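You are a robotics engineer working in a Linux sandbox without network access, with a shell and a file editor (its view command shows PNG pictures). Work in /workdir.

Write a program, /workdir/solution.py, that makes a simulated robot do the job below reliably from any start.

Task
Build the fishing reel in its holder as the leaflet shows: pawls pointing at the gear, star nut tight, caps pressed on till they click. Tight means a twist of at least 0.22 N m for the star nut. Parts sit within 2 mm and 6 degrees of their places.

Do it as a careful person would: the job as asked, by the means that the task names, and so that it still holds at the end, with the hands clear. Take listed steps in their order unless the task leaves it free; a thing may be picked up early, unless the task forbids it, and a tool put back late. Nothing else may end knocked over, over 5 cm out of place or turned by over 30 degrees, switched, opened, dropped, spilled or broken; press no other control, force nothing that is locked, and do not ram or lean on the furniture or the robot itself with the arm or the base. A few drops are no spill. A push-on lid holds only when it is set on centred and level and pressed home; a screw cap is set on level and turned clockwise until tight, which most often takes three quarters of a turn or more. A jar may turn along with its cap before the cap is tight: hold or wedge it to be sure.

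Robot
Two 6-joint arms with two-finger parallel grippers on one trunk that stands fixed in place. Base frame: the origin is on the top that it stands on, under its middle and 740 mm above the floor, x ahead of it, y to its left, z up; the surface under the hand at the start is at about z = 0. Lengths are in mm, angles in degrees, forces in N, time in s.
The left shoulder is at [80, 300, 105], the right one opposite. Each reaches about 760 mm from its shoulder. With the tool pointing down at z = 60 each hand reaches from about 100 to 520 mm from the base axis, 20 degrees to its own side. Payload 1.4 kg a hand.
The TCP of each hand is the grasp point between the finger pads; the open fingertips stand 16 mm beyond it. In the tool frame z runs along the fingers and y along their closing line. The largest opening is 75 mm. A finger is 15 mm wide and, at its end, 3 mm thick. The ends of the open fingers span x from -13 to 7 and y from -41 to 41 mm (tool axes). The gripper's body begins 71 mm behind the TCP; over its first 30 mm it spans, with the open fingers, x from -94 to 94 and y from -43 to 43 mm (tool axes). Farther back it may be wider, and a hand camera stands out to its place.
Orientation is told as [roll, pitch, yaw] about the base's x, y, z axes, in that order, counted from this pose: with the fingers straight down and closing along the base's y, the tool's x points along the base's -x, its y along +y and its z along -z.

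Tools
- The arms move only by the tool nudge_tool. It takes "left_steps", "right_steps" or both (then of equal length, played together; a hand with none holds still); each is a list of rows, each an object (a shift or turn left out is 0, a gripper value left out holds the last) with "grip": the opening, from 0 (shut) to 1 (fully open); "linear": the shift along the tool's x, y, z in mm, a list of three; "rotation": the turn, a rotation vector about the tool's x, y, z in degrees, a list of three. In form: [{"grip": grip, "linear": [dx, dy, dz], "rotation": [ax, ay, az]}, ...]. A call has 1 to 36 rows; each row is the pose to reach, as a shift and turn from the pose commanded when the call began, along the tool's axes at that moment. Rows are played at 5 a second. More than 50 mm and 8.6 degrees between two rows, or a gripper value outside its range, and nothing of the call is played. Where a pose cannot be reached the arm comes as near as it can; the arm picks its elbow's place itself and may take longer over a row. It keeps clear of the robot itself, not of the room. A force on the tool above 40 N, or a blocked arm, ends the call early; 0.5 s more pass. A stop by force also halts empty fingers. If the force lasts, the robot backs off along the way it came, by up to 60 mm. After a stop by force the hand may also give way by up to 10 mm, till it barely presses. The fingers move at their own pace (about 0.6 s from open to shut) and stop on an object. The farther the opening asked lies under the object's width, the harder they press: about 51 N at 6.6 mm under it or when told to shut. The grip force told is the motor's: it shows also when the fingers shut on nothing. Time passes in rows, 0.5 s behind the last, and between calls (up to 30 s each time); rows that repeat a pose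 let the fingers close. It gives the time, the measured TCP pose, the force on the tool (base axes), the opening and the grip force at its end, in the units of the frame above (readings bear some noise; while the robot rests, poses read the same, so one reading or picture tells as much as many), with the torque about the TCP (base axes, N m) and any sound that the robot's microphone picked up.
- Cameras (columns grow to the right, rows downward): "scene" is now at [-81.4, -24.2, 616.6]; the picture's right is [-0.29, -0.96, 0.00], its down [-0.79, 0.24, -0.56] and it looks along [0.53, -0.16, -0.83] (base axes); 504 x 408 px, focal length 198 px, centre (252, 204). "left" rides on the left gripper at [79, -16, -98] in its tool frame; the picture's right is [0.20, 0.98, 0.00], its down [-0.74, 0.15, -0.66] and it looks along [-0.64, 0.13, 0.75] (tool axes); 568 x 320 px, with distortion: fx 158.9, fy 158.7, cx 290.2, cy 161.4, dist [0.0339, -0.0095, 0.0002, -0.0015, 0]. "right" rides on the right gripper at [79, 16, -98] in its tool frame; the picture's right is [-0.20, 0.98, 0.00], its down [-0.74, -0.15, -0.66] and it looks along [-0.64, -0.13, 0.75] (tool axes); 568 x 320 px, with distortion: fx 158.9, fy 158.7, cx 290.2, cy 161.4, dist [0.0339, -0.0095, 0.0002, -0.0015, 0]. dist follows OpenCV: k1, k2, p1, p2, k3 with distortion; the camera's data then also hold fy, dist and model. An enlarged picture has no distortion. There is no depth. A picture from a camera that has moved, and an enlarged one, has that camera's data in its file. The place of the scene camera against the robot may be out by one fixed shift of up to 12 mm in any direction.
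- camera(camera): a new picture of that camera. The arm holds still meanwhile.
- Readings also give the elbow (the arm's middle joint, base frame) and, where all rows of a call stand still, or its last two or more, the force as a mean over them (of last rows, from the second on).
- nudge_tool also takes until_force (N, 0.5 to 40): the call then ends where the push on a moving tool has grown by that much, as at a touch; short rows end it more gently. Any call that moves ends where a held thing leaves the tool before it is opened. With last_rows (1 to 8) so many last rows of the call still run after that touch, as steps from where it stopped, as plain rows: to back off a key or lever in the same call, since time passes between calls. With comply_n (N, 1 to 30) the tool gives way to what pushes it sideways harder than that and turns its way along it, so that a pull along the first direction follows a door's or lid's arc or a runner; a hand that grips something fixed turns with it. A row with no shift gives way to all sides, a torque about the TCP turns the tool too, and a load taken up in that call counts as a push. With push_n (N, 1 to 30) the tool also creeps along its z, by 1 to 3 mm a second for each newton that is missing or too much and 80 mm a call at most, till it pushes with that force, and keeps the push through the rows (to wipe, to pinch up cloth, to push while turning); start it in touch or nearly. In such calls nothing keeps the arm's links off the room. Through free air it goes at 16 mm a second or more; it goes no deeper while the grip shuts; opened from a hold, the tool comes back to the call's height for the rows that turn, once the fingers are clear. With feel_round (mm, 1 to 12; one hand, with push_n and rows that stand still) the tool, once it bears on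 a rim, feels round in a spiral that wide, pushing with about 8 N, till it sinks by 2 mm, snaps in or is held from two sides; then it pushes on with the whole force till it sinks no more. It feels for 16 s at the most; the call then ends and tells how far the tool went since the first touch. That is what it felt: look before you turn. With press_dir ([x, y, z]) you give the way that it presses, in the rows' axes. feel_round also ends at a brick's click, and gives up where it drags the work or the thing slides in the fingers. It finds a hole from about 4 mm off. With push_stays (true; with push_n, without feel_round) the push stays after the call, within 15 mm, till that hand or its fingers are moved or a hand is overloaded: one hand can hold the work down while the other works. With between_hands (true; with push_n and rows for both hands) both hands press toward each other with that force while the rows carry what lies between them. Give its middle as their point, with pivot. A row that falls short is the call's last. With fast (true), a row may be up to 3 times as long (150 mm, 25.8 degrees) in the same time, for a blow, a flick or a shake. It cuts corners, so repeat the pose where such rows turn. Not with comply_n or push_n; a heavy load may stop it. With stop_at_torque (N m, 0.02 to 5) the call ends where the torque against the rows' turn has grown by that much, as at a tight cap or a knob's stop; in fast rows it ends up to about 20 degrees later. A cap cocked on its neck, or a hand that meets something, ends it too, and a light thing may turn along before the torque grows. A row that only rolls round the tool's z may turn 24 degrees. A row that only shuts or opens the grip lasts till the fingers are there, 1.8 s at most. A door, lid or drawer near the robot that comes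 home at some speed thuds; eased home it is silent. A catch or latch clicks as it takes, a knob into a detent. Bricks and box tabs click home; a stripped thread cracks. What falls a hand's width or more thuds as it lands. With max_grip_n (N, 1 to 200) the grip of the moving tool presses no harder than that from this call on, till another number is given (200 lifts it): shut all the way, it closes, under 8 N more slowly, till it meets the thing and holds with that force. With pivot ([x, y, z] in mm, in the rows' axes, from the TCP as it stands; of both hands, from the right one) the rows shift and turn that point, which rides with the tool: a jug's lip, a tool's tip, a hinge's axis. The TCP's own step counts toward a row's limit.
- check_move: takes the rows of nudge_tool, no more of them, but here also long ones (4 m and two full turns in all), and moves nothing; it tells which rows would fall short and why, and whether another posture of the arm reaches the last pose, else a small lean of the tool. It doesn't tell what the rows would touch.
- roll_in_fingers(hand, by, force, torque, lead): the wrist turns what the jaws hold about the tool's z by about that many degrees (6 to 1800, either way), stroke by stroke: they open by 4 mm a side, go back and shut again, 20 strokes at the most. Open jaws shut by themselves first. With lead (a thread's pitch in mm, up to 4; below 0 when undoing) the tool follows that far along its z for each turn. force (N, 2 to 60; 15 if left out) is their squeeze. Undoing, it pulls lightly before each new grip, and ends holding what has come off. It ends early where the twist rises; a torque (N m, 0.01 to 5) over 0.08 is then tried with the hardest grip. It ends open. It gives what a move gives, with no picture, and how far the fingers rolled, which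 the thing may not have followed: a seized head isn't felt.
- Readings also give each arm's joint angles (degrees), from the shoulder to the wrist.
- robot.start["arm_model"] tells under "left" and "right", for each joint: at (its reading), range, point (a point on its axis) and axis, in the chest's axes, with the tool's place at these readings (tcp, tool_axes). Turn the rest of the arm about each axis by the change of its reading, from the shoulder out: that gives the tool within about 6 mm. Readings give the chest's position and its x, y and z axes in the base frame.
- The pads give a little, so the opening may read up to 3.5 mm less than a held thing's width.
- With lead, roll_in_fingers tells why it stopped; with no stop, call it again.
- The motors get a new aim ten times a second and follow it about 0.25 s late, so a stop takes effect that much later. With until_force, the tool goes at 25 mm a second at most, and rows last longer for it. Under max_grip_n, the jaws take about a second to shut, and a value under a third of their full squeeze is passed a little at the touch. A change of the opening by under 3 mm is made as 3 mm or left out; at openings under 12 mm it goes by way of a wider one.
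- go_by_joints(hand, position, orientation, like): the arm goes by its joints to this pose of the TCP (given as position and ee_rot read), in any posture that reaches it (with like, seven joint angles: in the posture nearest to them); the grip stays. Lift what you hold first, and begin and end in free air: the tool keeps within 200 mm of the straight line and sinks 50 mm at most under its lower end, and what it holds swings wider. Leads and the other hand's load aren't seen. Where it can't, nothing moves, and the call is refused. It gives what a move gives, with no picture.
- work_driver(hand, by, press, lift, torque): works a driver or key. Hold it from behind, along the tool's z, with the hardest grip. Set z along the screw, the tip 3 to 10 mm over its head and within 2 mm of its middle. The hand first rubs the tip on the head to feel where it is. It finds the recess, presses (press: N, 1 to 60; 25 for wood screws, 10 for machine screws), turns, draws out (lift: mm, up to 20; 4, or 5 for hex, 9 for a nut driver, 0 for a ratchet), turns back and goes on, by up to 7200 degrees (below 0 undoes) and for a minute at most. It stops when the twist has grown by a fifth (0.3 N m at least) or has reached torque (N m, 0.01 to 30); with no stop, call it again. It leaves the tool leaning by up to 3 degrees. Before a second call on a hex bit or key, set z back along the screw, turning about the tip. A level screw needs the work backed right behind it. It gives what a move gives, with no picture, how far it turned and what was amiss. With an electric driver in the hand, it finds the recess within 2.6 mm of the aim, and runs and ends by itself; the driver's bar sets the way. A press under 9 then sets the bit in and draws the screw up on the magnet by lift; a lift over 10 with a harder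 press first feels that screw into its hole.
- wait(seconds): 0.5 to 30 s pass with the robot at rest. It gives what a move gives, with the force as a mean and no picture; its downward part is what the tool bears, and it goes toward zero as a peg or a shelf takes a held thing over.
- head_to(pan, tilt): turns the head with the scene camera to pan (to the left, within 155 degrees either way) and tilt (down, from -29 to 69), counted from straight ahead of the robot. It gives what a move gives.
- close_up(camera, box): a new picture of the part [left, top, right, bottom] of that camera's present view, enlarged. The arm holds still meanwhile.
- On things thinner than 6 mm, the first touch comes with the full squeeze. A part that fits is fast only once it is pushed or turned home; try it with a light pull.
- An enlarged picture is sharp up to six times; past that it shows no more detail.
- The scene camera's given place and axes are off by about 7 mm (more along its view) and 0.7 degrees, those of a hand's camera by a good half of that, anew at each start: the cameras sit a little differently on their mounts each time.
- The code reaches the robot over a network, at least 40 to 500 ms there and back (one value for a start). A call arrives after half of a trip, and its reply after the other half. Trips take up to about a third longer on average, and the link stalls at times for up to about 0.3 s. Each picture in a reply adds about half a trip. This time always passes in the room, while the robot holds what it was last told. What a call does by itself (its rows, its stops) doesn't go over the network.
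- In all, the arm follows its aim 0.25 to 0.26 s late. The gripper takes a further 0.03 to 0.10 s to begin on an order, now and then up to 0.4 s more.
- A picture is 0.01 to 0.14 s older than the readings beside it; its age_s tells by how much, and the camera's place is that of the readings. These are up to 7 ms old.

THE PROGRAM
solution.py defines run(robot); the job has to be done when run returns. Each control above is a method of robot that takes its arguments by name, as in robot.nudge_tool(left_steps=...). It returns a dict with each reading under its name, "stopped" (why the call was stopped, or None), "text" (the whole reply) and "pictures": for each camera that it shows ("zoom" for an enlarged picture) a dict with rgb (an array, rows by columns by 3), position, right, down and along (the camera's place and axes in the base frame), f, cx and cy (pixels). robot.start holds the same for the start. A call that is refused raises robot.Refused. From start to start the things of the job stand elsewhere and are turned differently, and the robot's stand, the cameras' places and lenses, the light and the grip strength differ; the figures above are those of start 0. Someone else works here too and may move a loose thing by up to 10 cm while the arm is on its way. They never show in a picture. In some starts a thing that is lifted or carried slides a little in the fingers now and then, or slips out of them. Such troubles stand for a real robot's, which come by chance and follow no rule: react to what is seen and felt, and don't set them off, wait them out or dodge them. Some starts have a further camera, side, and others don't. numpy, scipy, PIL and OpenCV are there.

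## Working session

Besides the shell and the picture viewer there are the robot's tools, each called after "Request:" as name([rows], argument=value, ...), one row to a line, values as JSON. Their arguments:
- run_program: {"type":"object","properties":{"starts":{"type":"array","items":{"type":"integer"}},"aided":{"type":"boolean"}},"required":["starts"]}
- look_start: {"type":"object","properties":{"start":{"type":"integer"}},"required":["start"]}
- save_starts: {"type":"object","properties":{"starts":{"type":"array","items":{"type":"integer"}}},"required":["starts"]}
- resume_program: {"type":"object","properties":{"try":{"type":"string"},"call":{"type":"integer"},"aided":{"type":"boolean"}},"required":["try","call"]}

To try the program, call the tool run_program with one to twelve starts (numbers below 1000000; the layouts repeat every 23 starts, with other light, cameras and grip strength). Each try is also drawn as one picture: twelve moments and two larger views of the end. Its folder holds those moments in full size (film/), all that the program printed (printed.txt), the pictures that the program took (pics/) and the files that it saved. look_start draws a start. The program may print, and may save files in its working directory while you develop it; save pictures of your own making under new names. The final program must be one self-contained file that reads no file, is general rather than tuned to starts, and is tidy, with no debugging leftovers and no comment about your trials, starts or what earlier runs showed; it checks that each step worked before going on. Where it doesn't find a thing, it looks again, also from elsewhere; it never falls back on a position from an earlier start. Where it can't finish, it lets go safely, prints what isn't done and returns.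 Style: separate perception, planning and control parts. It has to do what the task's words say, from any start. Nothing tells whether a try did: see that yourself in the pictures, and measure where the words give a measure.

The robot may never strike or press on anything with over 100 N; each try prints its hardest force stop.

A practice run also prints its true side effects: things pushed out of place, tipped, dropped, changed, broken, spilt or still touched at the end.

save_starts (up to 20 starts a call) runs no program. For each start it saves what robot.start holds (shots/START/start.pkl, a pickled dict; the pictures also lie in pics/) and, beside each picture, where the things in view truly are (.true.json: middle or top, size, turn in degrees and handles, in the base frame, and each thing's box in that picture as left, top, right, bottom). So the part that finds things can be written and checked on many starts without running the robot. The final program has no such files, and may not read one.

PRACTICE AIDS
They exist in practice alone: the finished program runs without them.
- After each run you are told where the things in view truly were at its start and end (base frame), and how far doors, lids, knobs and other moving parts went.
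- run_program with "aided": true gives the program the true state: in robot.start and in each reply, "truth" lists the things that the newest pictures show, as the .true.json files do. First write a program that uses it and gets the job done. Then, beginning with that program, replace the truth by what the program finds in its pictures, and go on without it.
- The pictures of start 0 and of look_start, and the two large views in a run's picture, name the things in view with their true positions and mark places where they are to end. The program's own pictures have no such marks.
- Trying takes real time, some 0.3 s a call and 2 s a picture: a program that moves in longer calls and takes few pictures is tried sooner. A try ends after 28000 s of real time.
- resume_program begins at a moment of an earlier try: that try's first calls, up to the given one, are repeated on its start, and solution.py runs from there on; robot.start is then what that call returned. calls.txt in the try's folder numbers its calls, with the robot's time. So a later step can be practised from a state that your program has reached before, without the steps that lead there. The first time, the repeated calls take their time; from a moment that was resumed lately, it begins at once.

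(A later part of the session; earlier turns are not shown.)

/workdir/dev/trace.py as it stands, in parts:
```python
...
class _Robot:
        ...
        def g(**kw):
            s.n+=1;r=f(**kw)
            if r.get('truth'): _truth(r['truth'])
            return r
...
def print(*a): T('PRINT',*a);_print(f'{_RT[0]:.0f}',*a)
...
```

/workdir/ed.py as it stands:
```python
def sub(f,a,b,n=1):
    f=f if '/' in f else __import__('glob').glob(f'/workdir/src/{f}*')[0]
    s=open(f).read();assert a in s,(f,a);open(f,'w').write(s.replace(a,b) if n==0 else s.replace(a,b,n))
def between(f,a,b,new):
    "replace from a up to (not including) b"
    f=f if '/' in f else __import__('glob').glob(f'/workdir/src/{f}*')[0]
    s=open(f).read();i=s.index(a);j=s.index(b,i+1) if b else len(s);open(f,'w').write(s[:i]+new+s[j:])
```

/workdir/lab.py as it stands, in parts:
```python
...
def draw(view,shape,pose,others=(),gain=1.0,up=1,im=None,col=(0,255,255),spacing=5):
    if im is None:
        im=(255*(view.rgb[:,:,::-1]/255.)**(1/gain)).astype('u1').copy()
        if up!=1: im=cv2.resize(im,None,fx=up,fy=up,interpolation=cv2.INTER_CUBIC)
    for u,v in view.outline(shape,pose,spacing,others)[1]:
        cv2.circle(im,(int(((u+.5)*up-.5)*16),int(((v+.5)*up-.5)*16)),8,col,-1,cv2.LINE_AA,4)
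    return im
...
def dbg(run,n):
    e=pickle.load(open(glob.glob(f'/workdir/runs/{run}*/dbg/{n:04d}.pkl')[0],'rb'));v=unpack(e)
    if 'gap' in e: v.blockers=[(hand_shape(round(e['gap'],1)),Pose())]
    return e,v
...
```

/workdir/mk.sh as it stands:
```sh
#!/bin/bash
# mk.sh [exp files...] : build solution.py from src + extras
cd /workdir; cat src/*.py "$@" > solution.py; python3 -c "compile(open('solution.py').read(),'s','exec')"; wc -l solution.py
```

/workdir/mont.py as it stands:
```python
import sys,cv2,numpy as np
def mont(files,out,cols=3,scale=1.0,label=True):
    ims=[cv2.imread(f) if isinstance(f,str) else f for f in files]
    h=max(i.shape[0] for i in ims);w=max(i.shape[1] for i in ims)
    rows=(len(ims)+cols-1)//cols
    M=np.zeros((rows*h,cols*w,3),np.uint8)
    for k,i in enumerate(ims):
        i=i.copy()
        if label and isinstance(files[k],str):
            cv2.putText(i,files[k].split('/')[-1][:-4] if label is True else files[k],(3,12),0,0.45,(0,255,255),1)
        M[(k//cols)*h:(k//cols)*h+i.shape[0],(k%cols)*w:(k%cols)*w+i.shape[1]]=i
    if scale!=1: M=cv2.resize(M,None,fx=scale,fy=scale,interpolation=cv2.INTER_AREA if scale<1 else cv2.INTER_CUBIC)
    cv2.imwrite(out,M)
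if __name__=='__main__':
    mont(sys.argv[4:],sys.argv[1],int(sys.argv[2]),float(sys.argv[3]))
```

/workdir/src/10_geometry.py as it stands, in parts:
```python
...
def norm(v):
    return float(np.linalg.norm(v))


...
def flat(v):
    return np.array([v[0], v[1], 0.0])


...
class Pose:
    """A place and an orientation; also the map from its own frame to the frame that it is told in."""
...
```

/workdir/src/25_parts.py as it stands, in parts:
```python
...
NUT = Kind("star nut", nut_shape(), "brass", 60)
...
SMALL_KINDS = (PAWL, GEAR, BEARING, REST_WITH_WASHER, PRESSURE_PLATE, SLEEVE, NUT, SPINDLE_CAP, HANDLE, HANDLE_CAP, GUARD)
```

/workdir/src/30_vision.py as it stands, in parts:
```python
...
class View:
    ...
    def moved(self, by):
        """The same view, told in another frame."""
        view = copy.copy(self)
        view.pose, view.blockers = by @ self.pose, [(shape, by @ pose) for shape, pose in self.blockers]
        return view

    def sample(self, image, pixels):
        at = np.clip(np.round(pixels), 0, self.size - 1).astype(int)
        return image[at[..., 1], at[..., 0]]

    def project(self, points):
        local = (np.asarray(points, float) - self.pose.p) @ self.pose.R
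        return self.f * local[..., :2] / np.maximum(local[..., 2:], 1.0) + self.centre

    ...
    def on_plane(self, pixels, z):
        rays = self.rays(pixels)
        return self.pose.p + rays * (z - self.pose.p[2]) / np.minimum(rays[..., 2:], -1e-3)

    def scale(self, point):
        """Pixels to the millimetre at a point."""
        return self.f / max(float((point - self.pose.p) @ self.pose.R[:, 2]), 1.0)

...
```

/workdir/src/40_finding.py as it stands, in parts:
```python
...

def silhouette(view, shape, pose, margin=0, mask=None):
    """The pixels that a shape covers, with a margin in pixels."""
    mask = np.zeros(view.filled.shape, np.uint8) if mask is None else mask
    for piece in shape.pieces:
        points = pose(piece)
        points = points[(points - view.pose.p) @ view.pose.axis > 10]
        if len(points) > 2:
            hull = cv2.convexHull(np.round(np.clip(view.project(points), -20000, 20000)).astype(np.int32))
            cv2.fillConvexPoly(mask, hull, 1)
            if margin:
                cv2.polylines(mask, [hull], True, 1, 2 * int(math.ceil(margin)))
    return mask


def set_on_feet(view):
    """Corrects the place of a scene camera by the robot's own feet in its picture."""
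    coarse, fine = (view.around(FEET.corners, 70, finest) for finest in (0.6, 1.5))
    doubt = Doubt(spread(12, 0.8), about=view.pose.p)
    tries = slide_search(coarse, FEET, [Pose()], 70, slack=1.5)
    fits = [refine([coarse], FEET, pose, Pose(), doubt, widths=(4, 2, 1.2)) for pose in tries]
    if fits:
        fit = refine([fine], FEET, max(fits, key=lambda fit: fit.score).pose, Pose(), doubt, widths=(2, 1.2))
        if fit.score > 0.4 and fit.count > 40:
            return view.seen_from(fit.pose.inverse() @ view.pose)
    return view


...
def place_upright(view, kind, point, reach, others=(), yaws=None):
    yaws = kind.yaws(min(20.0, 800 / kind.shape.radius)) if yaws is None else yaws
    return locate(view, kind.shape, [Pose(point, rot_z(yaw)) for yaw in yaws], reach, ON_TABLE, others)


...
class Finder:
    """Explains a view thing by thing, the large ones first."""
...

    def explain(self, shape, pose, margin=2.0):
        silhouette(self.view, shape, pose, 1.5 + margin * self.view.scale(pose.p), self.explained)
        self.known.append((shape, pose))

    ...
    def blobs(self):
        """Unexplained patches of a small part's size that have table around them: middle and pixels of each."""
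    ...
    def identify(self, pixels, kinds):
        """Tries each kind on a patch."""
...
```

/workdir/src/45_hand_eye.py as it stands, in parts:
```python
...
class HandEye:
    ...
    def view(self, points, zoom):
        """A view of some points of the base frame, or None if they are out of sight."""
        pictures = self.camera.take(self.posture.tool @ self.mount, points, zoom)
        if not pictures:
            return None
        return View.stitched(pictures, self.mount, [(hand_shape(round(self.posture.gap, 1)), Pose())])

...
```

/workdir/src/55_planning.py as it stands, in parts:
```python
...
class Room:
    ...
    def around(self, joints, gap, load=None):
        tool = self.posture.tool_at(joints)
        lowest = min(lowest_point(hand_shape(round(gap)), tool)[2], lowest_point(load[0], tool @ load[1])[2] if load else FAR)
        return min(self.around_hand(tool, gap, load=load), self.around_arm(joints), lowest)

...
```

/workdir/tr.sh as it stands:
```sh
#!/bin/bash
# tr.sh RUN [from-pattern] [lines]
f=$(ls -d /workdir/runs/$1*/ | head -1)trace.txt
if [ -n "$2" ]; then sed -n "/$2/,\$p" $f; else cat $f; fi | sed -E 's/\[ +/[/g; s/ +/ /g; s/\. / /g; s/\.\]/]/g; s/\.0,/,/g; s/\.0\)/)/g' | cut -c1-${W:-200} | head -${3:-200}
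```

```bash
cd /workdir && cat > t40.py <<'E'
from lab import *
ims=[]
for n in (236,269,306):
    e,v=dbg('018_start3',n);w=v.moved(Pose(*e['tool']));F=Finder(w)
    for m,px in F.blobs():
        p=w.on_plane(m,8)
        if norm(flat(p-[222,-601,0]))<40:
            c=w.sample(F.colours,px);print(n,p,len(px),np.bincount(c,minlength=7))
            s=F.identify(px,SMALL_KINDS);print({k.name:round(g[0],2) for k,g in s.guesses.items()} if s else None)
            fit=place_upright(w,NUT,flat(p),15);print(fit.score,fit.count,fit.pose.p,fit.pose.yaw)
            part=w.around(fit.pose(NUT.shape.corners),8);ims.append(draw(part,NUT.shape,fit.pose,up=4,spacing=2))
            ims.append(cv2.resize(np.array([[0,200,0],[255,0,0],[0,0,255],[0,160,255],[30,30,30],[200,200,200],[255,0,255]],'u1')[Finder(w).colours[int(m[1])-60:int(m[1])+60,int(m[0])-60:int(m[0])+60]],None,fx=3,fy=3,interpolation=0))
mont(ims,'v/a.png',4)
E
python3 t40.py
```

```text
236 [ 218.35 -605.46    8.  ] 2679 [  99    0    4  487  766 1323    0]
{'pawl': np.float64(0.15), 'gear': np.float64(0.15), 'bearing': np.float64(0.11), 'cork washer on its rest': np.float64(0.06), 'pressure plate': np.float64(0.12), 'sleeve': np.float64(0.1), 'star nut': np.float64(0.49), 'handle': np.float64(0.12), 'line guard': np.float64(0.17)}
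0.7057743558130188 154.8854763284323 [ 219.16 -609.17   -0.39] 19.6874936316934
306 [ 219.61 -609.12    8.  ] 2620 [  14    0    0 1631  917   58    0]
{'pawl': np.float64(0.16), 'gear': np.float64(0.18), 'bearing': np.float64(0.11), 'cork washer on its rest': np.float64(0.14), 'pressure plate': np.float64(0.15), 'sleeve': np.float64(0.07), 'star nut': np.float64(0.62), 'handle': np.float64(0.14), 'line guard': np.float64(0.15)}
0.7033704219792754 154.16467867490655 [ 220.35 -611.35    0.37] 19.63206379300962Traceback (most recent call last):
  File "/workdir/t40.py", line 12, in <module>
    ims.append(cv2.resize(np.array([[0,200,0],[255,0,0],[0,0,255],[0,160,255],[30,30,30],[200,200,200],[255,0,255]],'u1')[Finder(w).colours[int(m[1])-60:int(m[1])+60,int(m[0])-60:int(m[0])+60]],None,fx=3,fy=3,interpolation=0))
               ~~~~~~~~~~^^^^^^^^^^^^^^^^^^^^^^^^^^^^^^^^^^^^^^^^^^^^^^^^^^^^^^^^^^^^^^^^^^^^^^^^^^^^^^^^^^^^^^^^^^^^^^^^^^^^^^^^^^^^^^^^^^^^^^^^^^^^^^^^^^^^^^^^^^^^^^^^^^^^^^^^^^^^^^^^^^^^^^^^^^^^^^^^^^^^^^^^^^^^^^^^^^^^^^^^
cv2.error: OpenCV(4.12.0) /io/opencv/modules/imgproc/src/resize.cpp:4208: error: (-215:Assertion failed) !ssize.empty() in function 'resize'
```

```bash
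cd /workdir && python3 - <<'E'
from ed import *
between('40','def silhouette','def set_on_feet','''def silhouette(view, shape, pose, margin=0.0, gap=0.0, mask=None):
    """The pixels that a shape covers, with a margin in pixels and a gap in mm around it."""
    mask = np.zeros(view.filled.shape, np.uint8) if mask is None else mask
    for piece in shape.pieces:
        points = pose(piece)
        points = points[(points - view.pose.p) @ view.pose.axis > 10]
        if len(points) > 2:
            hull = cv2.convexHull(np.round(np.clip(view.project(points), -20000, 20000)).astype(np.int32))
            cv2.fillConvexPoly(mask, hull, 1)
            border = margin + gap * view.f / max(norm(points.mean(0) - view.pose.p), 80.0)
            if border:
                cv2.polylines(mask, [hull], True, 1, 2 * math.ceil(border))
    return mask


''')
sub('40','''    def explain(self, shape, pose, margin=2.0):
        silhouette(self.view, shape, pose, 1.5 + margin * self.view.scale(pose.p), self.explained)''','''    def explain(self, shape, pose, gap=2.0):
        silhouette(self.view, shape, pose, 1.5, gap, self.explained)''')
E
./mk.sh dev/trace.py
```

```text
2402 solution.py
```

Request:
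run_program(starts=[3,24,28], aided=true)

```text
start 3: the program ran to its end; ended at 116 s after 84 calls; force stops 0; side effects: none; picture: runs/020_start3/film.png
truly, at the start (base frame, mm): reel back plate middle [176.0, 53.0, 49.0], turned -92.0 degrees; ratchet gear middle [328.0, 98.0, 5.0], turned -95.0 degrees; ball bearing middle [356.0, 169.0, 4.0], turned -161.0 degrees; line spool middle [439.0, -222.0, 29.0], turned -80.0 degrees; ball bearing middle [374.0, 302.0, 4.0], turned -15.0 degrees; cork washer middle [382.0, -405.0, 17.0], turned -121.0 degrees; pressure plate middle [478.0, -509.0, 4.0], turned -122.0 degrees; spacer sleeve middle [275.0, -358.0, 6.0], turned -170.0 degrees; reel handle middle [454.0, -384.0, 13.0], turned -107.0 degrees; line guard middle [467.0, 76.0, 21.0], turned 85.0 degrees; spindle cap middle [288.0, -510.0, 7.0], turned -159.0 degrees; handle cap middle [416.0, 67.0, 7.0], turned -66.0 degrees; handle cap middle [490.0, 25.0, 7.0], turned -158.0 degrees; washer rest middle [382.0, -405.0, 8.0], turned -121.0 degrees; leaflet middle [621.0, -146.0, 133.0], turned -89.0 degrees; sea line box middle [650.0, 250.0, 55.0], turned -82.0 degrees
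truly, at the end (base frame, mm): reel back plate middle [290.0, -180.0, 67.0], turned -90.0 degrees; ratchet gear middle [328.0, 98.0, 5.0], turned -95.0 degrees; ball bearing middle [356.0, 169.0, 4.0], turned -161.0 degrees; line spool middle [439.0, -222.0, 29.0], turned -80.0 degrees; ball bearing middle [374.0, 302.0, 4.0], turned -15.0 degrees; cork washer middle [382.0, -405.0, 17.0], turned -121.0 degrees; spacer sleeve middle [275.0, -358.0, 6.0], turned -170.0 degrees; reel handle middle [454.0, -384.0, 13.0], turned -107.0 degrees; reel handle middle [182.0, -266.0, 13.0], turned 77.0 degrees; line guard middle [467.0, 76.0, 21.0], turned 85.0 degrees; star nut middle [222.0, -601.0, 6.0], turned 140.0 degrees; spindle cap middle [288.0, -510.0, 7.0], turned -159.0 degrees; handle cap middle [416.0, 67.0, 7.0], turned -66.0 degrees; washer rest middle [382.0, -405.0, 8.0], turned -121.0 degrees
115 again: no place to look from
115 again: no place to look from
115 again: no place to look from
115 again: no place to look from
115 not done: the pawl isn't fitted

start 24: the program ran to its end; ended at 379 s after 323 calls; force stops 0; side effects: reel bearing is still touched; reel spool is still touched; picture: runs/020_start24/film.png
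truly, at the start (base frame, mm): reel back plate middle [142.0, -58.0, 49.0], turned -1.0 degrees; check pawl middle [152.0, 119.0, 5.0], turned 76.0 degrees; check pawl middle [417.0, -47.0, 5.0], turned 173.0 degrees; ratchet gear middle [297.0, 140.0, 5.0], turned 104.0 degrees; ball bearing middle [359.0, 70.0, 4.0], turned 59.0 degrees; line spool middle [160.0, -623.0, 29.0], turned -78.0 degrees; ball bearing middle [393.0, -137.0, 4.0], turned -74.0 degrees; cork washer middle [449.0, -244.0, 17.0], turned -52.0 degrees; pressure plate middle [453.0, -369.0, 4.0], turned 41.0 degrees; spacer sleeve middle [366.0, -270.0, 6.0], turned 124.0 degrees; reel handle middle [422.0, -609.0, 13.0], turned 94.0 degrees; reel handle middle [354.0, -446.0, 13.0], turned 14.0 degrees; line guard middle [432.0, 88.0, 21.0], turned -158.0 degrees; spindle cap middle [373.0, -528.0, 7.0], turned 153.0 degrees; handle cap middle [348.0, 0.0, 7.0], turned -53.0 degrees; washer rest middle [449.0, -244.0, 8.0], turned -52.0 degrees
truly, at the end (base frame, mm): reel back plate middle [289.0, -181.0, 67.0], turned -90.0 degrees; check pawl middle [285.0, -149.0, 29.0], turned -80.0 degrees; ball bearing middle [285.0, -180.0, 121.0], turned 45.0 degrees; line spool middle [284.0, -181.0, 110.0], turned 92.0 degrees; cork washer middle [449.0, -244.0, 17.0], turned -52.0 degrees; pressure plate middle [453.0, -369.0, 4.0], turned 41.0 degrees; spacer sleeve middle [366.0, -270.0, 6.0], turned 124.0 degrees; reel handle middle [354.0, -446.0, 13.0], turned 14.0 degrees; line guard middle [432.0, 88.0, 21.0], turned -158.0 degrees; star nut middle [189.0, -403.0, 6.0], turned -122.0 degrees; spindle cap middle [373.0, -528.0, 7.0], turned 153.0 degrees; handle cap middle [348.0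, 0.0, 7.0], turned -53.0 degrees; handle cap middle [308.0, 52.0, 7.0], turned -42.0 degrees; washer rest middle [449.0, -244.0, 8.0], turned -52.0 degrees; leaflet middle [620.0, -237.0, 133.0], turned -92.0 degrees
379 not done: the bearing won't go on

start 28: the program ran to its end; ended at 412 s after 325 calls; force stops 0; side effects: none; picture: runs/020_start28/film.png
truly, at the start (base frame, mm): reel back plate middle [184.0, -128.0, 49.0], turned 112.0 degrees; check pawl middle [149.0, 18.0, 5.0], turned -58.0 degrees; check pawl middle [102.0, -35.0, 5.0], turned 116.0 degrees; ratchet gear middle [225.0, 61.0, 5.0], turned 73.0 degrees; ball bearing middle [393.0, -77.0, 4.0], turned 85.0 degrees; line spool middle [509.0, -408.0, 29.0], turned -160.0 degrees; ball bearing middle [296.0, 107.0, 4.0], turned 98.0 degrees; cork washer middle [593.0, -258.0, 17.0], turned -43.0 degrees; pressure plate middle [647.0, -598.0, 4.0], turned 75.0 degrees; spacer sleeve middle [624.0, -210.0, 6.0], turned -47.0 degrees; reel handle middle [506.0, -570.0, 13.0], turned -18.0 degrees; reel handle middle [363.0, -469.0, 13.0], turned -25.0 degrees; line guard middle [50.0, 52.0, 21.0], turned -46.0 degrees; star nut middle [636.0, -343.0, 6.0], turned -173.0 degrees; handle cap middle [357.0, -43.0, 7.0], turned 5.0 degrees; handle cap middle [448.0, -46.0, 7.0], turned -42.0 degrees
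truly, at the end (base frame, mm): reel back plate middle [402.0, -207.0, 67.0], turned -45.0 degrees; check pawl middle [377.0, -188.0, 29.0], turned -45.0 degrees; ratchet gear middle [400.0, -210.0, 30.0], turned 21.0 degrees; ball bearing middle [404.0, -70.0, 4.0], turned 88.0 degrees; line spool middle [401.0, -208.0, 116.0], turned -55.0 degrees; ball bearing middle [399.0, -210.0, 90.0], turned 46.0 degrees; cork washer middle [593.0, -258.0, 17.0], turned -43.0 degrees; spacer sleeve middle [624.0, -210.0, 6.0], turned -47.0 degrees; line guard middle [50.0, 52.0, 21.0], turned -46.0 degrees; star nut middle [636.0, -343.0, 6.0], turned -173.0 degrees; handle cap middle [357.0, -43.0, 7.0], turned 5.0 degrees; handle cap middle [448.0, -46.0, 7.0], turned -42.0 degrees; leaflet middle [664.0, -12.0, 133.0], turned -46.0 degrees; washer rest middle [593.0, -258.0, 8.0], turned -43.0 degrees; sea line box middle [354.0, 354.0, 55.0], turned -37.0 degrees
346 again: the fingers missed the bearing
368 again: the fingers missed the bearing
391 again: the fingers missed the bearing
412 again: the fingers missed the bearing
412 not done: the bearing isn't fitted
```

```bash
cd /workdir; W=190 ./tr.sh 020_start24 "FIT 3 " 260 | grep -v "^ *[0-9.]* travel"
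```

```text
 194.3 ==== FIT 3 gear call 170 cpu 45
 194.3 plan gear ('right', np.float64(2.6), 10)
 198.6 follow #73 gear ok 0.59 171 tool [-0.8 -1 -1.6] [-0.3 0.2 0 ] thing [3 2.6] 0.10
 198.6 round #74 ['gear 0.57 [297.4 141.8]', 'handle cap 0.81 [309.6 53.8]', 'bearing 0.63 [360.2 72.5]'] err [-0.2 0.6 -0.6 0.1 -1 -1.3 -4.4 0.9 0.7]
 198.6 plan gear ('right', np.float64(2.6), 10)
 198.6 PICK right gear [297.4 141.8 0 ] r 501 way -14 lean 10 spare 6.00
 201.9 follow #75 gear ok 0.62 435 tool [-0 1 -1.1] [0.1 -0 -0 ] thing [0.8 -2.7] -0.20
 203.1 slide [1 -4 -1.1] miss [0.2 -0.7 -6.6] 0.50 F [1.6 4.3 1 ]
 204.2 slide [-0.3 0.6 6.6] miss [-1.3 -0.7 -3.7] 0.40 F [-0.1 1.6 -0.5]
 205.4 slide [1.2 0.6 -2.4] miss [-0.3 -0.9 2.9] 0.20 F [1.3 2.1 -0.1]
 205.4 follow #76 gear ok 0.61 432 tool [0.2 -0.1 -0.9] [-0.1 -0 -0 ] thing [-0.1 0.1] -0.00
 207.0 slide [0 1.1 -11 ] miss [-0.9 1 2.1] 0.10 F [2.4 3.9 0.2]
 208.7 slide [0.9 -1 -8.6] miss [0.6 0.8 2.6] 0.40 F [1.6 3.9 2.1]
 208.7 felt 0.01
 210.9 closed 35.60 55.90
 210.9 TRUTH ratchet gear (297, 139, 16) 104.00
 212.3 slide [0 0 12] miss [-0.2 -0.3 -1.1] 0.10 F [-2.3 -2.9 -1.8] load z 10.91
 212.3 held #77 gear 0.55 gap 35.60 d [1.2 0.1 -1.1] [-0 -0.8 0 ]
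 212.3 TRUTH ratchet gear (288, -175, 136) 90.00
 218.1 held #78 gear 0.56 gap 35.60 d [0.1 0 -0.1] [-0 -0.1 0 ]
 218.1 follow #79 holder ok 0.71 358 tool [0.3 1.3 2.7] [0.3 -0 0.1] thing [0 -0] -0.20
 218.1 follow #80 back plate ok 0.66 719 tool [-0.2 0.2 0 ] [-0.1 -0 -0 ] thing [0.3 -0.6] -0.10
 218.1 follow #81 back plate ok 0.68 447 tool [-0 0.1 -0.2] [-0 -0 0] thing [0.1 -0.1] -0.30
 218.1 TRUTH ratchet gear (289, -178, 126) 90.00
 220.2 slide [-0.3 -3.6 -11.3] miss [0.9 0.3 0.8] 0.20 F [1.7 0.1 0.4] load z 123.75
 220.2 held #82 gear 0.53 gap 35.60 d [0.1 0 -0.1] [0 0 -0]
 220.2 follow #83 holder ok 0.70 372 tool [-0.2 0 0.2] [0.1 0 0 ] thing [0 -0] -0.00
 220.2 follow #84 back plate ok 0.66 709 tool [-0 0 -0.1] [-0 -0 -0] thing [0 0] 0.30
 220.2 follow #85 back plate ok 0.70 414 tool [0 0 -0.1] [-0 0 0] thing [0.1 -0.1] -0.40
 220.2 TRUTH ratchet gear (289, -178, 120) 90.00
 221.9 slide [-0.5 -0.5 -5.4] miss [0.6 0.7 0 ] 0.10 F [0.5 0.5 0.1] load z 118.51
 221.9 held #86 gear 0.53 gap 35.60 d [0.1 0 -0.1] [0 -0 0]
 221.9 follow #87 holder ok 0.69 358 tool [0 -0.1 0.2] [0 -0 0] thing [-0 0] -0.00
 221.9 follow #88 back plate ok 0.65 708 tool [-0 0 -0] [-0 -0 -0] thing [-0.2 0.1] 0.30
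 221.9 follow #89 back plate ok 0.70 414 tool [0 0 -0.1] [-0 0 0] thing [0.2 -0 ] -0.40
 221.9 TRUTH ratchet gear (288, -178, 120) 90.00
 223.6 slide [-0.5 -0.5 -0.6] miss [0 0.3 0.1] 0.20 F [0.2 -0.4 -0.5] load z 118.13
 223.6 TRUTH ratchet gear (288, -179, 111) 89.00 tilt 1
 225.5 slide [-0 -0.3 -9.1] miss [-0.9 -0.2 0.2] 0.20 F [-0.6 0.2 0.4] load z 109.22
 225.5 TRUTH check pawl (286, -148, 29) -89.00
 225.5 TRUTH ratchet gear (288, -180, 102) 89.00 tilt 1
 226.9 slide [0.8 0.2 -9 ] miss [-0.6 -1.2 -0.6] 0.60 F [-0.3 0.8 0.2] load z 99.69
 226.9 TRUTH ratchet gear (287, -180, 93) 89.00 tilt 1
 228.3 slide [0.4 1.1 -9 ] miss [-1.7 0 0.1] 0.50 F [1.4 0.6 0.9] load z 90.79
 228.3 TRUTH ratchet gear (287, -180, 84) 89.00 tilt 1
 229.7 slide [1.6 -0.1 -9 ] miss [-2 -1.1 0.7] 0.30 F [0.9 0.5 0.3] load z 82.51
 229.7 TRUTH ratchet gear (287, -180, 75) 89.00 tilt 1
 231.2 slide [1.9 1 -9 ] miss [-1.7 -1.2 -0 ] 0.30 F [-0.6 1.1 0.3] load z 73.49
 231.2 TRUTH ratchet gear (287, -180, 66) 89.00 tilt 2
 232.6 slide [1.6 1.2 -9 ] miss [-2.4 -0.3 -0.4] 1.00 F [-0.3 -0.5 -0.7] load z 64.12
 232.6 TRUTH ratchet gear (287, -180, 58) 89.00 tilt 1
 234.0 slide [2.1 0.3 -9 ] miss [-1.9 -1.2 1.1] 0.60 F [0.2 0.9 0.2] load z 56.24
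 234.0 TRUTH ratchet gear (287, -180, 50) 89.00 tilt 1
 235.4 slide [1.8 1.1 -7.4] miss [-2.4 -0.7 -0.9] 0.60 F [0.1 -0.3 0.8] load z 47.92
 235.4 TRUTH ratchet gear (287, -180, 30) 89.00
 239.0 slide [0 0 73.6] miss [-0.8 -0.3 -1 ] 0.30 F [0 0.3 -1.3]
 239.0 ==== FIT 4 bearing call 204 cpu 50
 239.0 plan bearing ('right', np.float64(1.7), 10)
 242.2 follow #90 holder ok 0.76 134 tool [0.4 0.8 1.8] [0.2 -0.1 -0 ] thing [-0.1 -0.4] -0.30
 242.2 follow #91 bearing FAIL 0.86 5 tool [0 0 0] [0 0 0] thing [0 0] 0.00
 242.2 round #92 ['holder 0.64 [286.1 -180.5]', 'bearing 0.56 [396.7 -136.1]'] err [-0.3 0.8 -0.7 -0.4 -0.7 -1.4 -5.4 2.2 3.9]
 242.2 plan bearing ('right', np.float64(1.7), 10)
 242.2 PICK right bearing [396.7 -136.1 0 ] r 374 way -25 lean 10 spare 6.00
 246.9 follow #93 bearing ok 0.60 400 tool [0.3 0.2 0.1] [0 -0 -0] thing [-1.8 -1 ] -0.00
 248.2 slide [-2.6 -0.9 -6.1] miss [0.1 1.2 -0.2] 0.30 F [0 -0.3 0.3]
 248.2 follow #94 bearing ok 0.60 388 tool [0 -0.6 0.1] [-0 0 -0] thing [-0.2 0.5] -0.00
 249.4 slide [-0.3 0 -8 ] miss [-0.3 0.6 -0.1] 0.30 F [1.2 -0.8 0.8]
 250.8 slide [0.2 -0.6 -6.4] miss [-0.3 0.2 4.2] 0.20 F [-0.6 0.6 5.3]
 250.8 felt 1.74
 253.0 closed 22.30 56.10
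 253.0 TRUTH ball bearing (393, -137, 14) -74.00 tilt 1
 254.4 slide [0 0 12] miss [-0.4 -0.4 -1.6] 0.70 F [0.3 1 -1 ] load z 10.38
 254.4 held #95 bearing 0.61 gap 22.30 d [0.8 -0.1 0.2] [-0.1 0.2 -0 ]
 254.4 TRUTH ball bearing (287, -181, 133) -44.00 tilt 1
 259.4 held #96 bearing 0.70 gap 22.30 d [-0.1 -0 0.1] [-0.1 0.1 0 ]
 259.4 follow #97 holder ok 0.68 375 tool [-0.9 -1.6 0.1] [-0.2 0.2 -0.2] thing [0 0] 0.30
 259.4 follow #98 back plate ok 0.68 692 tool [-0 0.1 -0.1] [-0 -0 -0] thing [0 -0.5] 0.60
 259.4 follow #99 back plate ok 0.71 464 tool [0 0 -0.2] [0 -0 0] thing [0.2 -0.1] -0.30
 259.4 TRUTH ball bearing (288, -180, 125) -44.00 tilt 1
 261.1 slide [0.2 1 -7.2] miss [0.6 0.2 -0.9] 0.10 F [0.5 0 0.9] load z 122.12
 261.1 held #100 bearing 0.68 gap 22.30 d [-0 0 0] [-0.1 0 0 ]
 261.1 follow #101 holder ok 0.69 378 tool [0.2 -0.2 0.2] [0 -0 -0] thing [-0.1 0 ] 0.10
 261.1 follow #102 back plate ok 0.66 685 tool [0 0 -0.1] [-0 -0 -0] thing [-0.3 0.1] 0.30
 261.1 follow #103 back plate ok 0.74 447 tool [0 0 -0.1] [0 -0 0] thing [0.1 -0 ] -0.30
 261.1 TRUTH ball bearing (287, -179, 121) -44.00 tilt 1
 262.8 slide [-1 -0.1 -3.6] miss [0.1 0.3 -0.5] 0.20 F [1.8 0.4 1.6] load z 117.95
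 262.8 held #104 bearing 0.68 gap 22.30 d [-0 -0 0] [-0.1 0 0 ]
 262.8 follow #105 holder ok 0.69 385 tool [-0.1 -0 0.1] [0 0 0] thing [0 -0] -0.00
 262.8 follow #106 back plate ok 0.67 704 tool [0 0 -0.1] [-0 -0 -0] thing [-0 -0] 0.20
 262.8 follow #107 back plate ok 0.72 491 tool [0 0 -0.1] [0 0 0] thing [0.2 -0 ] -0.30
 262.8 TRUTH ball bearing (287, -179, 112) -44.00 tilt 1
 265.1 slide [0.1 -0.4 -8.8] miss [0.3 -0.4 0 ] 0.20 F [1 0.5 1.9] load z 109.03
 265.1 TRUTH ball bearing (288, -179, 104) -44.00 tilt 1
 266.5 slide [-0.3 0.5 -9 ] miss [0.7 0.6 0.7] 0.20 F [-0.9 -0.8 0.5] load z 100.71
 266.5 TRUTH ball bearing (287, -179, 96) -44.00 tilt 1
 268.0 slide [-0.7 -0.6 -9 ] miss [0.7 -0 1.7] 0.30 F [0.5 -0.4 0.5] load z 93.40
 268.0 TRUTH ball bearing (287, -179, 92) -44.00 tilt 1
 269.4 slide [-0.7 0.1 -9 ] miss [-0.5 -0.2 4.3] 0.10 F [1.1 0.7 5.3] load z 88.71
 269.4 TRUTH ball bearing (286, -179, 92) -44.00 tilt 1
 270.8 slide [0.5 0.2 -9 ] miss [-0.7 -0 8.7] 0.00 F [1.1 -0.6 8.8] load z 88.41
 274.4 slide [0 0 30.9] miss [-1 -0.5 -1.1] 0.20 F [-0.1 0.4 -1.4]
 274.4 ==== FIT 5 spool call 233 cpu 55
 274.4 plan spool ('right', np.float64(0.8), 10)
 283.3 follow #108 spool ok 0.71 691 tool [1.6 1.7 -1.2] [0.4 -0.1 0 ] thing [-6.1 -3.9] 0.00
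 283.3 round #109 ['spool 0.69 [154.8 -628 ]'] err [-0.2 0.7 -0.7 0.2 -0.6 -1.2 -3.6 0.9 0.5]
 283.3 plan spool ('right', np.float64(0.8), 10)
 283.3 PICK right spool [154.8 -628 0 ] r 341 way -19 lean 10 spare 6.00
 287.4 follow #110 spool ok 0.72 907 tool [0 0.1 -0.5] [0 -0.1 -0 ] thing [0.4 -0.2] 0.20
 288.6 slide [0.5 -2.1 -6 ] miss [0.6 -0.3 1.4] 0.30 F [-1 -1 1.1]
 288.6 follow #111 spool ok 0.71 915 tool [0.2 -0 -0.1] [-0 -0.1 -0 ] thing [-0 -0] 0.00
 290.7 slide [-0.8 0.2 -31.3] miss [-0.5 -0.4 0.4] 0.00 F [-0.2 0.4 1 ]
 292.2 slide [0.5 0.4 -6.9] miss [-0.1 0.1 4.4] 0.00 F [0 -1.2 5.8]
 292.2 felt 1.92
 294.4 closed 34.50 55.80
 294.4 TRUTH line spool (159, -621, 39) -78.00
 295.8 slide [0 0 12] miss [-0.6 1.6 -1.1] 0.20 F [-0.9 -0.4 -3.4] load z 10.95
 295.8 held #112 spool 0.62 gap 34.50 d [-0.3 -0.3 1.2] [0.2 -0.1 0.2]
 295.8 TRUTH line spool (314, -208, 201) 77.00 tilt 3
 304.2 TRUTH line spool (289, -181, 163) 89.00 tilt 1
 306.2 held #113 spool 0.62 gap 34.50 d [-0.1 0 0.1] [-0.1 0.1 -0.1]
 306.2 follow #114 holder ok 0.72 206 tool [1.4 -1.3 3 ] [-0.3 -0.3 -0 ] thing [-0 0] 0.00
 306.2 follow #115 back plate ok 0.64 394 tool [0.1 -0.1 -0 ] [0 0 -0] thing [-0.3 0.3] 0.30
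 306.2 follow #116 back plate ok 0.55 85 tool [0.1 0 -0.2] [-0 0 -0.1] thing [0.1 0.3] 0.60
 306.2 TRUTH line spool (286, -180, 152) 90.00 tilt 1
 308.4 slide [-3.1 1.8 -11.1] miss [0.7 -0.1 1 ] 0.30 F [2.4 0.8 -0.7] load z 123.96
 308.4 held #117 spool 0.63 gap 34.50 d [0 -0 0.1] [-0 0.1 0 ]
 308.4 follow #118 holder ok 0.69 252 tool [-0.2 -0.2 0.3] [-0.1 -0 0 ] thing [0 0] -0.00
 308.4 follow #119 back plate ok 0.63 406 tool [0 0.1 -0 ] [-0 -0 0] thing [-0.2 -0.3] -0.60
 308.4 follow #120 back plate ok 0.56 109 tool [-0 0 0] [-0 -0 -0] thing [-0.1 -0.3] 0.10
 308.4 TRUTH line spool (285, -180, 146) 90.00 tilt 1
 310.1 slide [-0.9 -0.4 -5.7] miss [-0.1 -0.2 -0.4] 0.20 F [1.1 -0.3 -0.3] load z 118.07
 310.1 held #121 spool 0.63 gap 34.50 d [0 -0 0.1] [0 0.1 0 ]
 310.1 follow #122 holder ok 0.67 267 tool [-0.3 0.2 0.1] [0 0 0] thing [0.1 -0.1] -0.10
 310.1 follow #123 back plate ok 0.64 409 tool [-0 -0 -0.1] [0 -0 0] thing [0.2 0.1] -0.20
 310.1 follow #124 back plate ok 0.57 117 tool [-0 0 -0] [0 -0 0] thing [-0.1 -0.2] -0.00
 310.1 TRUTH line spool (286, -180, 137) 90.00 tilt 1
 312.7 slide [0.5 -0.1 -9 ] miss [0.4 -0.3 0.2] 0.20 F [-0.4 0 -0.4] load z 109.19
 312.7 TRUTH line spool (286, -180, 129) 90.00 tilt 1
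 314.1 slide [-0.3 0.3 -9 ] miss [-0.2 0.5 0.5] 0.10 F [1.8 0.5 -0.9] load z 100.70
 314.1 TRUTH line spool (286, -180, 120) 90.00 tilt 1
 315.5 slide [0.2 -0.5 -9 ] miss [-0 -0.1 0.1] 0.10 F [0.9 0.1 -1 ] load z 91.83
 315.5 TRUTH line spool (286, -180, 117) 90.00 tilt 1
 315.5 TRUTH ball bearing (286, -180, 90) -44.00 tilt 1
 316.9 slide [0.1 0.1 -9 ] miss [0.5 -0.5 5.4] 0.10 F [1 1.4 6 ] load z 88.22
 316.9 TRUTH reel back plate (289, -181, 67) -90.00
 316.9 TRUTH check pawl (285, -212, 29) 83.00
 316.9 TRUTH check pawl (285, -150, 29) -86.00
 316.9 TRUTH ratchet gear (285, -180, 30) 89.00
 316.9 TRUTH line spool (285, -181, 116) 90.00 tilt 1
 316.9 TRUTH ball bearing (285, -180, 89) -45.00 tilt 1
 318.4 slide [-0.4 0.4 -9 ] miss [-0.7 -0.1 7.9] 0.30 F [0.6 0.8 7.1] load z 87.15
 318.4 TRUTH check pawl (286, -212, 29) 78.00
 318.4 TRUTH check pawl (285, -150, 29) -84.00
 318.4 TRUTH ratchet gear (286, -181, 30) 90.00
 318.4 TRUTH ball bearing (285, -181, 89) -41.00 tilt 2
 319.2 TRUTH line spool (285, -181, 115) 90.00 tilt 1
 319.2 TRUTH ball bearing (285, -181, 89) -41.00 tilt 1
 321.4 slide [0 0 7.5] miss [0.1 0.4 0.4] 0.10 F [-1.5 -0.2 -1.1]
 321.4 ==== FIT 6 bearing call 265 cpu 58
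 321.4 plan bearing ('right', np.float64(0.7), 10)
 325.2 follow #125 handle cap ok 0.89 52 tool [0.1 0 0.2] [0 -0 -0] thing [-0.3 -0.1] 0.00
 325.2 follow #126 handle cap ok 0.84 52 tool [0 -0.4 0.1] [-0.1 0 0 ] thing [-0.2 0.8] -0.00
 325.2 follow #127 line guard FAIL 0.47 50 tool [0 0 0] [0 0 0] thing [0 0] 0.00
 325.2 follow #128 bearing ok 0.63 254 tool [-0.1 0 0.1] [0 0 0] thing [0.4 -0.3] -0.00
 325.2 round #129 ['handle cap 0.81 [309.3 53.6]', 'handle cap 0.76 [349.8 0.9]', 'bearing 0.63 [360.6 72.1]'] err [-0.2 0.8 -0.8 0.1 -0.8 -1.2 -3.5 0.4 1.8]
 325.2 plan bearing ('right', np.float64(0.7), 10)
 325.2 PICK right bearing [360.6 72.1 0 ] r 478 way -6 lean 10 spare 6.00
 327.8 follow #130 bearing ok 0.71 608 tool [-0 0.5 0.1] [0.1 -0 -0 ] thing [0.5 -2.6] -0.00
 329.1 slide [1.1 -2.4 -3.4] miss [1.7 0.8 1.7] 0.50 F [-0.6 -1.3 0.7]
 330.2 slide [-1.7 -0.7 -7.7] miss [-2 -0.9 -2.3] 0.40 F [-1.5 -1.4 0.5]
 330.2 follow #131 bearing ok 0.69 619 tool [0.8 -0.8 0.1] [-0.1 -0 -0 ] thing [-0.6 0.6] -0.00
 331.4 slide [0.5 2.2 -5.8] miss [-0.8 -1.2 -1 ] 0.30 F [1.3 0.9 1.6]
 332.9 slide [0.8 1.1 -5.5] miss [-0 -0.2 3.9] 0.10 F [1 0.2 3.8]
 332.9 felt 1.41
 333.7 TRUTH ball bearing (360, 70, 4) 60.00
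 335.1 closed 22.10 55.60
 335.1 TRUTH ball bearing (360, 70, 19) 60.00
 336.5 slide [0 0 12] miss [0.3 0.3 2.8] 0.10 F [-0.5 -1.5 -0.7] load z 14.80
 336.5 held #132 bearing 0.67 gap 22.10 d [0.1 -0.1 0.4] [-0.2 0.3 -0 ]
 336.5 TRUTH ball bearing (286, -177, 135) 45.00 tilt 1
 342.3 held #133 bearing 0.65 gap 22.10 d [-0 -0 0.1] [-0.1 0.1 0 ]
 342.3 follow #134 holder ok 0.53 320 tool [-1.4 1 0.7] [0.2 0.3 0 ] thing [0 -0] -0.10
 342.3 follow #135 back plate ok 0.52 453 tool [0.1 0.3 -0.1] [-0.1 -0 0 ] thing [-0.5 -0.7] 0.20
 342.3 follow #136 back plate FAIL 0.18 259 tool [0 0 0] [0 0 0] thing [0 0] 0.00
 342.3 TRUTH ball bearing (286, -180, 127) 45.00 tilt 1
 344.4 slide [-0.7 -2.9 -8.7] miss [0.5 0.5 1 ] 0.20 F [1.1 0.7 0.5] load z 124.04
 344.4 held #137 bearing 0.62 gap 22.10 d [-0 0 0] [-0 -0 0]
 344.4 follow #138 holder ok 0.53 320 tool [-0.1 -0.1 0.3] [0 -0 0] thing [0 0] -0.00
 344.4 follow #139 back plate ok 0.54 435 tool [-0 -0 -0.1] [0 -0 0] thing [-0.1 -0 ] 0.00
 344.4 follow #140 back plate FAIL 0.08 202 tool [0 0 0] [0 0 0] thing [0 0] 0.00
 344.4 TRUTH ball bearing (286, -180, 127) 45.00 tilt 2
 346.1 slide [-0.5 -0.3 -5.7] miss [0.1 0.8 5.4] 0.70 F [0.4 0.3 4.3] load z 123.86
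 346.1 held #141 bearing 0.62 gap 22.10 d [-0 0 0] [-0 0 0]
 346.1 follow #142 holder ok 0.53 315 tool [0.1 -0.3 0.2] [-0 -0 -0.1] thing [-0.1 0.1] 0.20
 346.1 follow #143 back plate ok 0.53 435 tool [0 -0.1 -0.1] [0 -0 -0] thing [-0.2 0.2] 0.20
 346.1 follow #144 back plate FAIL 0.09 199 tool [0 0 0] [0 0 0] thing [0 0] 0.00
 347.8 slide [-0.3 -0.2 -5.9] miss [0.6 0.3 5.9] 0.80 F [0.1 0 5.5] load z 123.88
 347.8 TRUTH line spool (285, -181, 115) 90.00
 347.8 TRUTH ball bearing (285, -181, 89) -41.00
 348.9 slide [-0.4 -0.2 -5.8] miss [0.7 0.1 5.8] 0.80 F [-0.6 0.5 7.2] load z 123.78
 349.9 slide [-0.5 -0 -5.7] miss [0.6 0.3 5.7] 0.80 F [-0.2 0.7 7.9] load z 123.68
 349.9 TRUTH ratchet gear (286, -180, 30) 90.00
 350.9 slide [-0.4 -0.2 -5.6] miss [0.5 0.4 5.7] 0.80 F [-0.5 -1.3 9.6] load z 123.68
 350.9 TRUTH ball bearing (285, -180, 122) 45.00 tilt 2
 350.9 TRUTH line spool (284, -181, 110) 90.00 tilt 2
 350.9 TRUTH ball bearing (286, -181, 84) -41.00 tilt 2
 352.9 slide [-0.3 -0.3 -14.6] miss [-0.1 0 9.2] 0.60 F [-0.7 0.8 11.9] load z 118.18
 352.9 TRUTH check pawl (285, -149, 29) -80.00
 352.9 TRUTH ratchet gear (285, -181, 30) 90.00
 352.9 TRUTH ball bearing (285, -181, 121) 45.00 tilt 1
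 352.9 TRUTH line spool (284, -181, 110) 92.00 tilt 2
 352.9 TRUTH ball bearing (285, -181, 83) -43.00 tilt 2
 354.0 slide [0.3 0.1 1.8] miss [-0.5 -0.9 -1.7] 0.70 F [-1.2 0 1.4] load z 118.27
 354.0 held #145 bearing 0.64 gap 22.10 d [-0 -0 0] [-0 -0.1 0 ]
 354.0 follow #146 holder ok 0.54 331 tool [-0.2 0.2 0.1] [0.1 0 0.1] thing [0 -0.1] -0.20
 354.0 follow #147 back plate ok 0.56 455 tool [0 0 -0.2] [0 -0 -0] thing [0 -0] 0.20
 354.0 follow #148 back plate FAIL 0.17 210 tool [0 0 0] [0 0 0] thing [0 0] 0.00
 355.7 slide [0.6 0.5 0.4] miss [-1 -0.1 -0.3] 0.30 F [1.2 0.7 3.1] load z 118.24
 355.7 held #149 bearing 0.66 gap 22.10 d [-0 0 0] [-0 -0.1 0 ]
 355.7 follow #150 holder ok 0.54 329 tool [0.1 -0.3 0.1] [-0 -0 -0] thing [-0.1 0.2] 0.10
 355.7 follow #151 back plate ok 0.56 455 tool [0 -0 -0.1] [0 -0 -0] thing [-0.2 0.3] 0.10
 355.7 follow #152 back plate FAIL 0.17 216 tool [0 0 0] [0 0 0] thing [0 0] 0.00
 357.4 slide [0.6 0.7 -0.2] miss [-0.8 -0.3 -0.2] 0.20 F [1.2 -0.2 5.2] load z 117.85
 358.4 slide [0.7 0.3 0.1] miss [-0.5 -0.4 -0.1] 0.20 F [0 -0.5 2.9] load z 117.87
 358.4 TRUTH ball bearing (285, -180, 121) 45.00 tilt 1
 359.4 slide [0.5 0.3 0.1] miss [0.1 -0.9 -0.1] 0.40 F [-3 -1.2 1 ] load z 117.93
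 360.4 slide [-0.2 0.9 0.1] miss [-0.3 -0.1 0 ] 0.40 F [0.6 0.4 1.5] load z 118.03
 360.4 TRUTH ball bearing (285, -180, 121) 45.00 tilt 2
 362.2 slide [0.2 0.1 -9 ] miss [-0.4 -0.1 8.8] 1.00 F [-0.1 0 8.9] load z 117.76
 363.2 slide [0.6 0.3 2.3] miss [-0.4 -0.6 -2 ] 0.70 F [-1.1 -1.1 -0.9] load z 118.00
 363.2 held #153 bearing 0.65 gap 22.10 d [-0 0 0] [-0 -0.1 0 ]
 363.2 follow #154 holder ok 0.55 325 tool [-0.1 -0.1 0.1] [0 0 0] thing [0 0] -0.00
 363.2 follow #155 back plate ok 0.56 455 tool [0 0 -0.1] [-0 -0 0] thing [-0 -0.1] -0.20
 363.2 follow #156 back plate FAIL 0.17 208 tool [0 0 0] [0 0 0] thing [0 0] 0.00
 365.0 slide [0.3 0.5 0.5] miss [-0.6 0.2 -0.4] 0.30 F [1.5 0.9 3 ] load z 118.08
 365.0 held #157 bearing 0.65 gap 22.10 d [-0 -0 0] [-0 -0 0]
 365.0 follow #158 holder ok 0.53 325 tool [-0 -0.3 0.2] [-0 0 -0] thing [-0 0.1] 0.10
 365.0 follow #159 back plate ok 0.55 456 tool [0 -0 -0.1] [0 -0 -0] thing [-0 0.2] 0.10
 365.0 follow #160 back plate FAIL 0.16 223 tool [0 0 0] [0 0 0] thing [0 0] 0.00
 366.6 slide [0.7 0.3 -0.1] miss [-0.6 -0.4 -0 ] 0.10 F [-1.5 -0.9 0.7] load z 117.95
 367.7 slide [0.6 0.3 0 ] miss [-0.4 -0.1 0 ] 0.50 F [-1.5 -1.4 1.4] load z 118.01
 369.5 slide [0.3 0 -9 ] miss [-0.2 -0.7 8.8] 1.10 F [-0.3 0.2 8.3] load z 117.77
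 370.5 slide [0.5 0.9 2.3] miss [-0.6 -0.4 -2.1] 0.50 F [-1.8 -0.4 0.3] load z 117.91
 370.5 held #161 bearing 0.66 gap 22.10 d [-0 -0 0] [-0 -0 0]
 370.5 follow #162 holder ok 0.56 328 tool [0.1 -0 0.2] [0 -0 -0] thing [-0 0] 0.10
 370.5 follow #163 back plate ok 0.56 455 tool [0 0 -0.2] [0 -0 -0] thing [0 -0.1] 0.20
 370.5 follow #164 back plate FAIL 0.16 211 tool [0 0 0] [0 0 0] thing [0 0] 0.00
 372.2 slide [0.3 0.3 0.6] miss [-0.4 -0.2 -0.4] 0.40 F [1.2 1.1 3 ] load z 118.14
```

```bash
cd /workdir && for r in 018_start3 018_start24 020_start28 017_start3 017_start24 017_start28; do echo "== $r"; sed -n '/FIT 4 /,/FIT 5 /p' runs/$r/trace.txt | grep -E "TRUTH ball|load z" | sed -E 's/\[ +/[/g; s/ +/ /g; s/\. / /g; s/\.0,/,/g; s/\.0\)/)/g' | tail -22 | cut -c1-120; done
```

```text
== 018_start3
 377.2 slide [1.1 1.7 -0.8] miss [-1 6 -1.7] 1.30 F [0.1 0.4 0.2] load z 116.48
 377.2 TRUTH ball bearing (285, -184, 123) -75.00 tilt 1
 378.4 slide [0.9 -5.7 1.5] miss [-1.6 -2.3 1.2] 0.60 F [-1 2.9 -1.6] load z 119.16
 378.4 TRUTH ball bearing (286, -186, 120) -75.00 tilt 2
 380.3 slide [1.4 2.2 -10.1] miss [1.4 -2.4 8 ] 1.20 F [1.5 -3.6 3.5] load z 116.86
 380.3 TRUTH ball bearing (281, -175, 122) -75.00 tilt 1
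 381.5 slide [-1.3 2.1 3.2] miss [-4.2 7.2 -1.3] 1.70 F [-0.4 1.2 -0.2] load z 118.88
 381.5 TRUTH ball bearing (285, -183, 124) -75.00 tilt 1
 383.7 slide [4.4 -6 -0.7] miss [1.1 -0.6 2.7] 0.40 F [-0.8 1.4 -0.9] load z 121.11
 383.7 TRUTH ball bearing (287, -182, 124) -75.00 tilt 1
 385.9 slide [0.3 1.1 -3.2] miss [0.5 -0.5 2.9] 0.50 F [-0.5 -0.5 0.7] load z 120.87
 385.9 TRUTH ball bearing (284, -177, 120) -75.00 tilt 1
 387.0 slide [-0.5 0.4 -2.8] miss [-2.1 5 -1.6] 1.20 F [1.3 0.2 1 ] load z 116.56
 387.0 TRUTH ball bearing (286, -182, 119) -75.00
 388.2 slide [2 -4.7 1.4] miss [-0.7 -0.5 -2.3] 0.40 F [1 -1.9 2 ] load z 115.71
 388.2 TRUTH ball bearing (285, -178, 117) -75.00 tilt 1
 389.4 slide [0.6 0.5 2.3] miss [-2.1 3.8 -3.8] 1.10 F [-0.3 -0.6 -0.9] load z 114.29
 389.4 TRUTH ball bearing (286, -180, 113) -75.00
 391.1 slide [1.9 -3.5 -5.3] miss [0.1 1.7 1 ] 0.20 F [1.4 -2.5 0.7] load z 109.99
 391.1 TRUTH ball bearing (286, -181, 87) -75.00 tilt 4
 394.5 slide [-0.1 -1.6 -76.2] miss [-1.4 -0.4 48.7] 3.40 F [-3.1 4.3 15 ] load z 82.13
 398.3 slide [1.7 -0.4 -50.6] miss [-0.6 -0.1 51 ] 3.70 F [-5.4 7.2 13.3] load z 81.92
== 018_start24
== 020_start28
 262.5 TRUTH ball bearing (295, 107, 4) 99.00
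 263.9 TRUTH ball bearing (295, 106, 11) 99.00
 265.3 slide [0 0 12.] miss [0.1 -1.5 -5.4] 0.40 F [-0.2 -1.6 0.1] load z 6.63
 265.3 TRUTH ball bearing (397, -209, 139) 53.00
 271.4 TRUTH ball bearing (399, -208, 126) 54.00
 273.4 slide [2.2 -1 -12 ] miss [-0.1 0.5 -1.6] 0.20 F [0 0.6 1.3] load z 121.36
 273.4 TRUTH ball bearing (400, -210, 123) 54.00
 275.0 slide [0.5 -1.1 -3.1] miss [0.1 -0.1 0.4] 0.10 F [1.5 -0.2 0.8] load z 118.93
 275.0 TRUTH ball bearing (400, -210, 114) 53.00
 277.4 slide [-0.2 0.4 -9.9] miss [0.3 0.2 0.8] 0.30 F [2.5 0.3 1.1] load z 109.82
 277.4 TRUTH ball bearing (400, -210, 105) 54.00 tilt 1
 278.8 slide [-0.3 -0.2 -9 ] miss [0.7 -0.5 0.3] 0.30 F [3.2 0.2 0.8] load z 101.06
 278.8 TRUTH ball bearing (400, -210, 95) 54.00
 280.2 slide [-0.6 0.5 -9 ] miss [0.3 0.3 -0.9] 0.10 F [0.7 -0.4 1.1] load z 91.12
 280.2 TRUTH ball bearing (400, -210, 92) 54.00
 281.6 slide [-0.3 -0.3 -9 ] miss [0.3 0.1 5.6] 0.10 F [1.7 0.4 7.7] load z 87.72
== 017_start3
== 017_start24
== 017_start28
```

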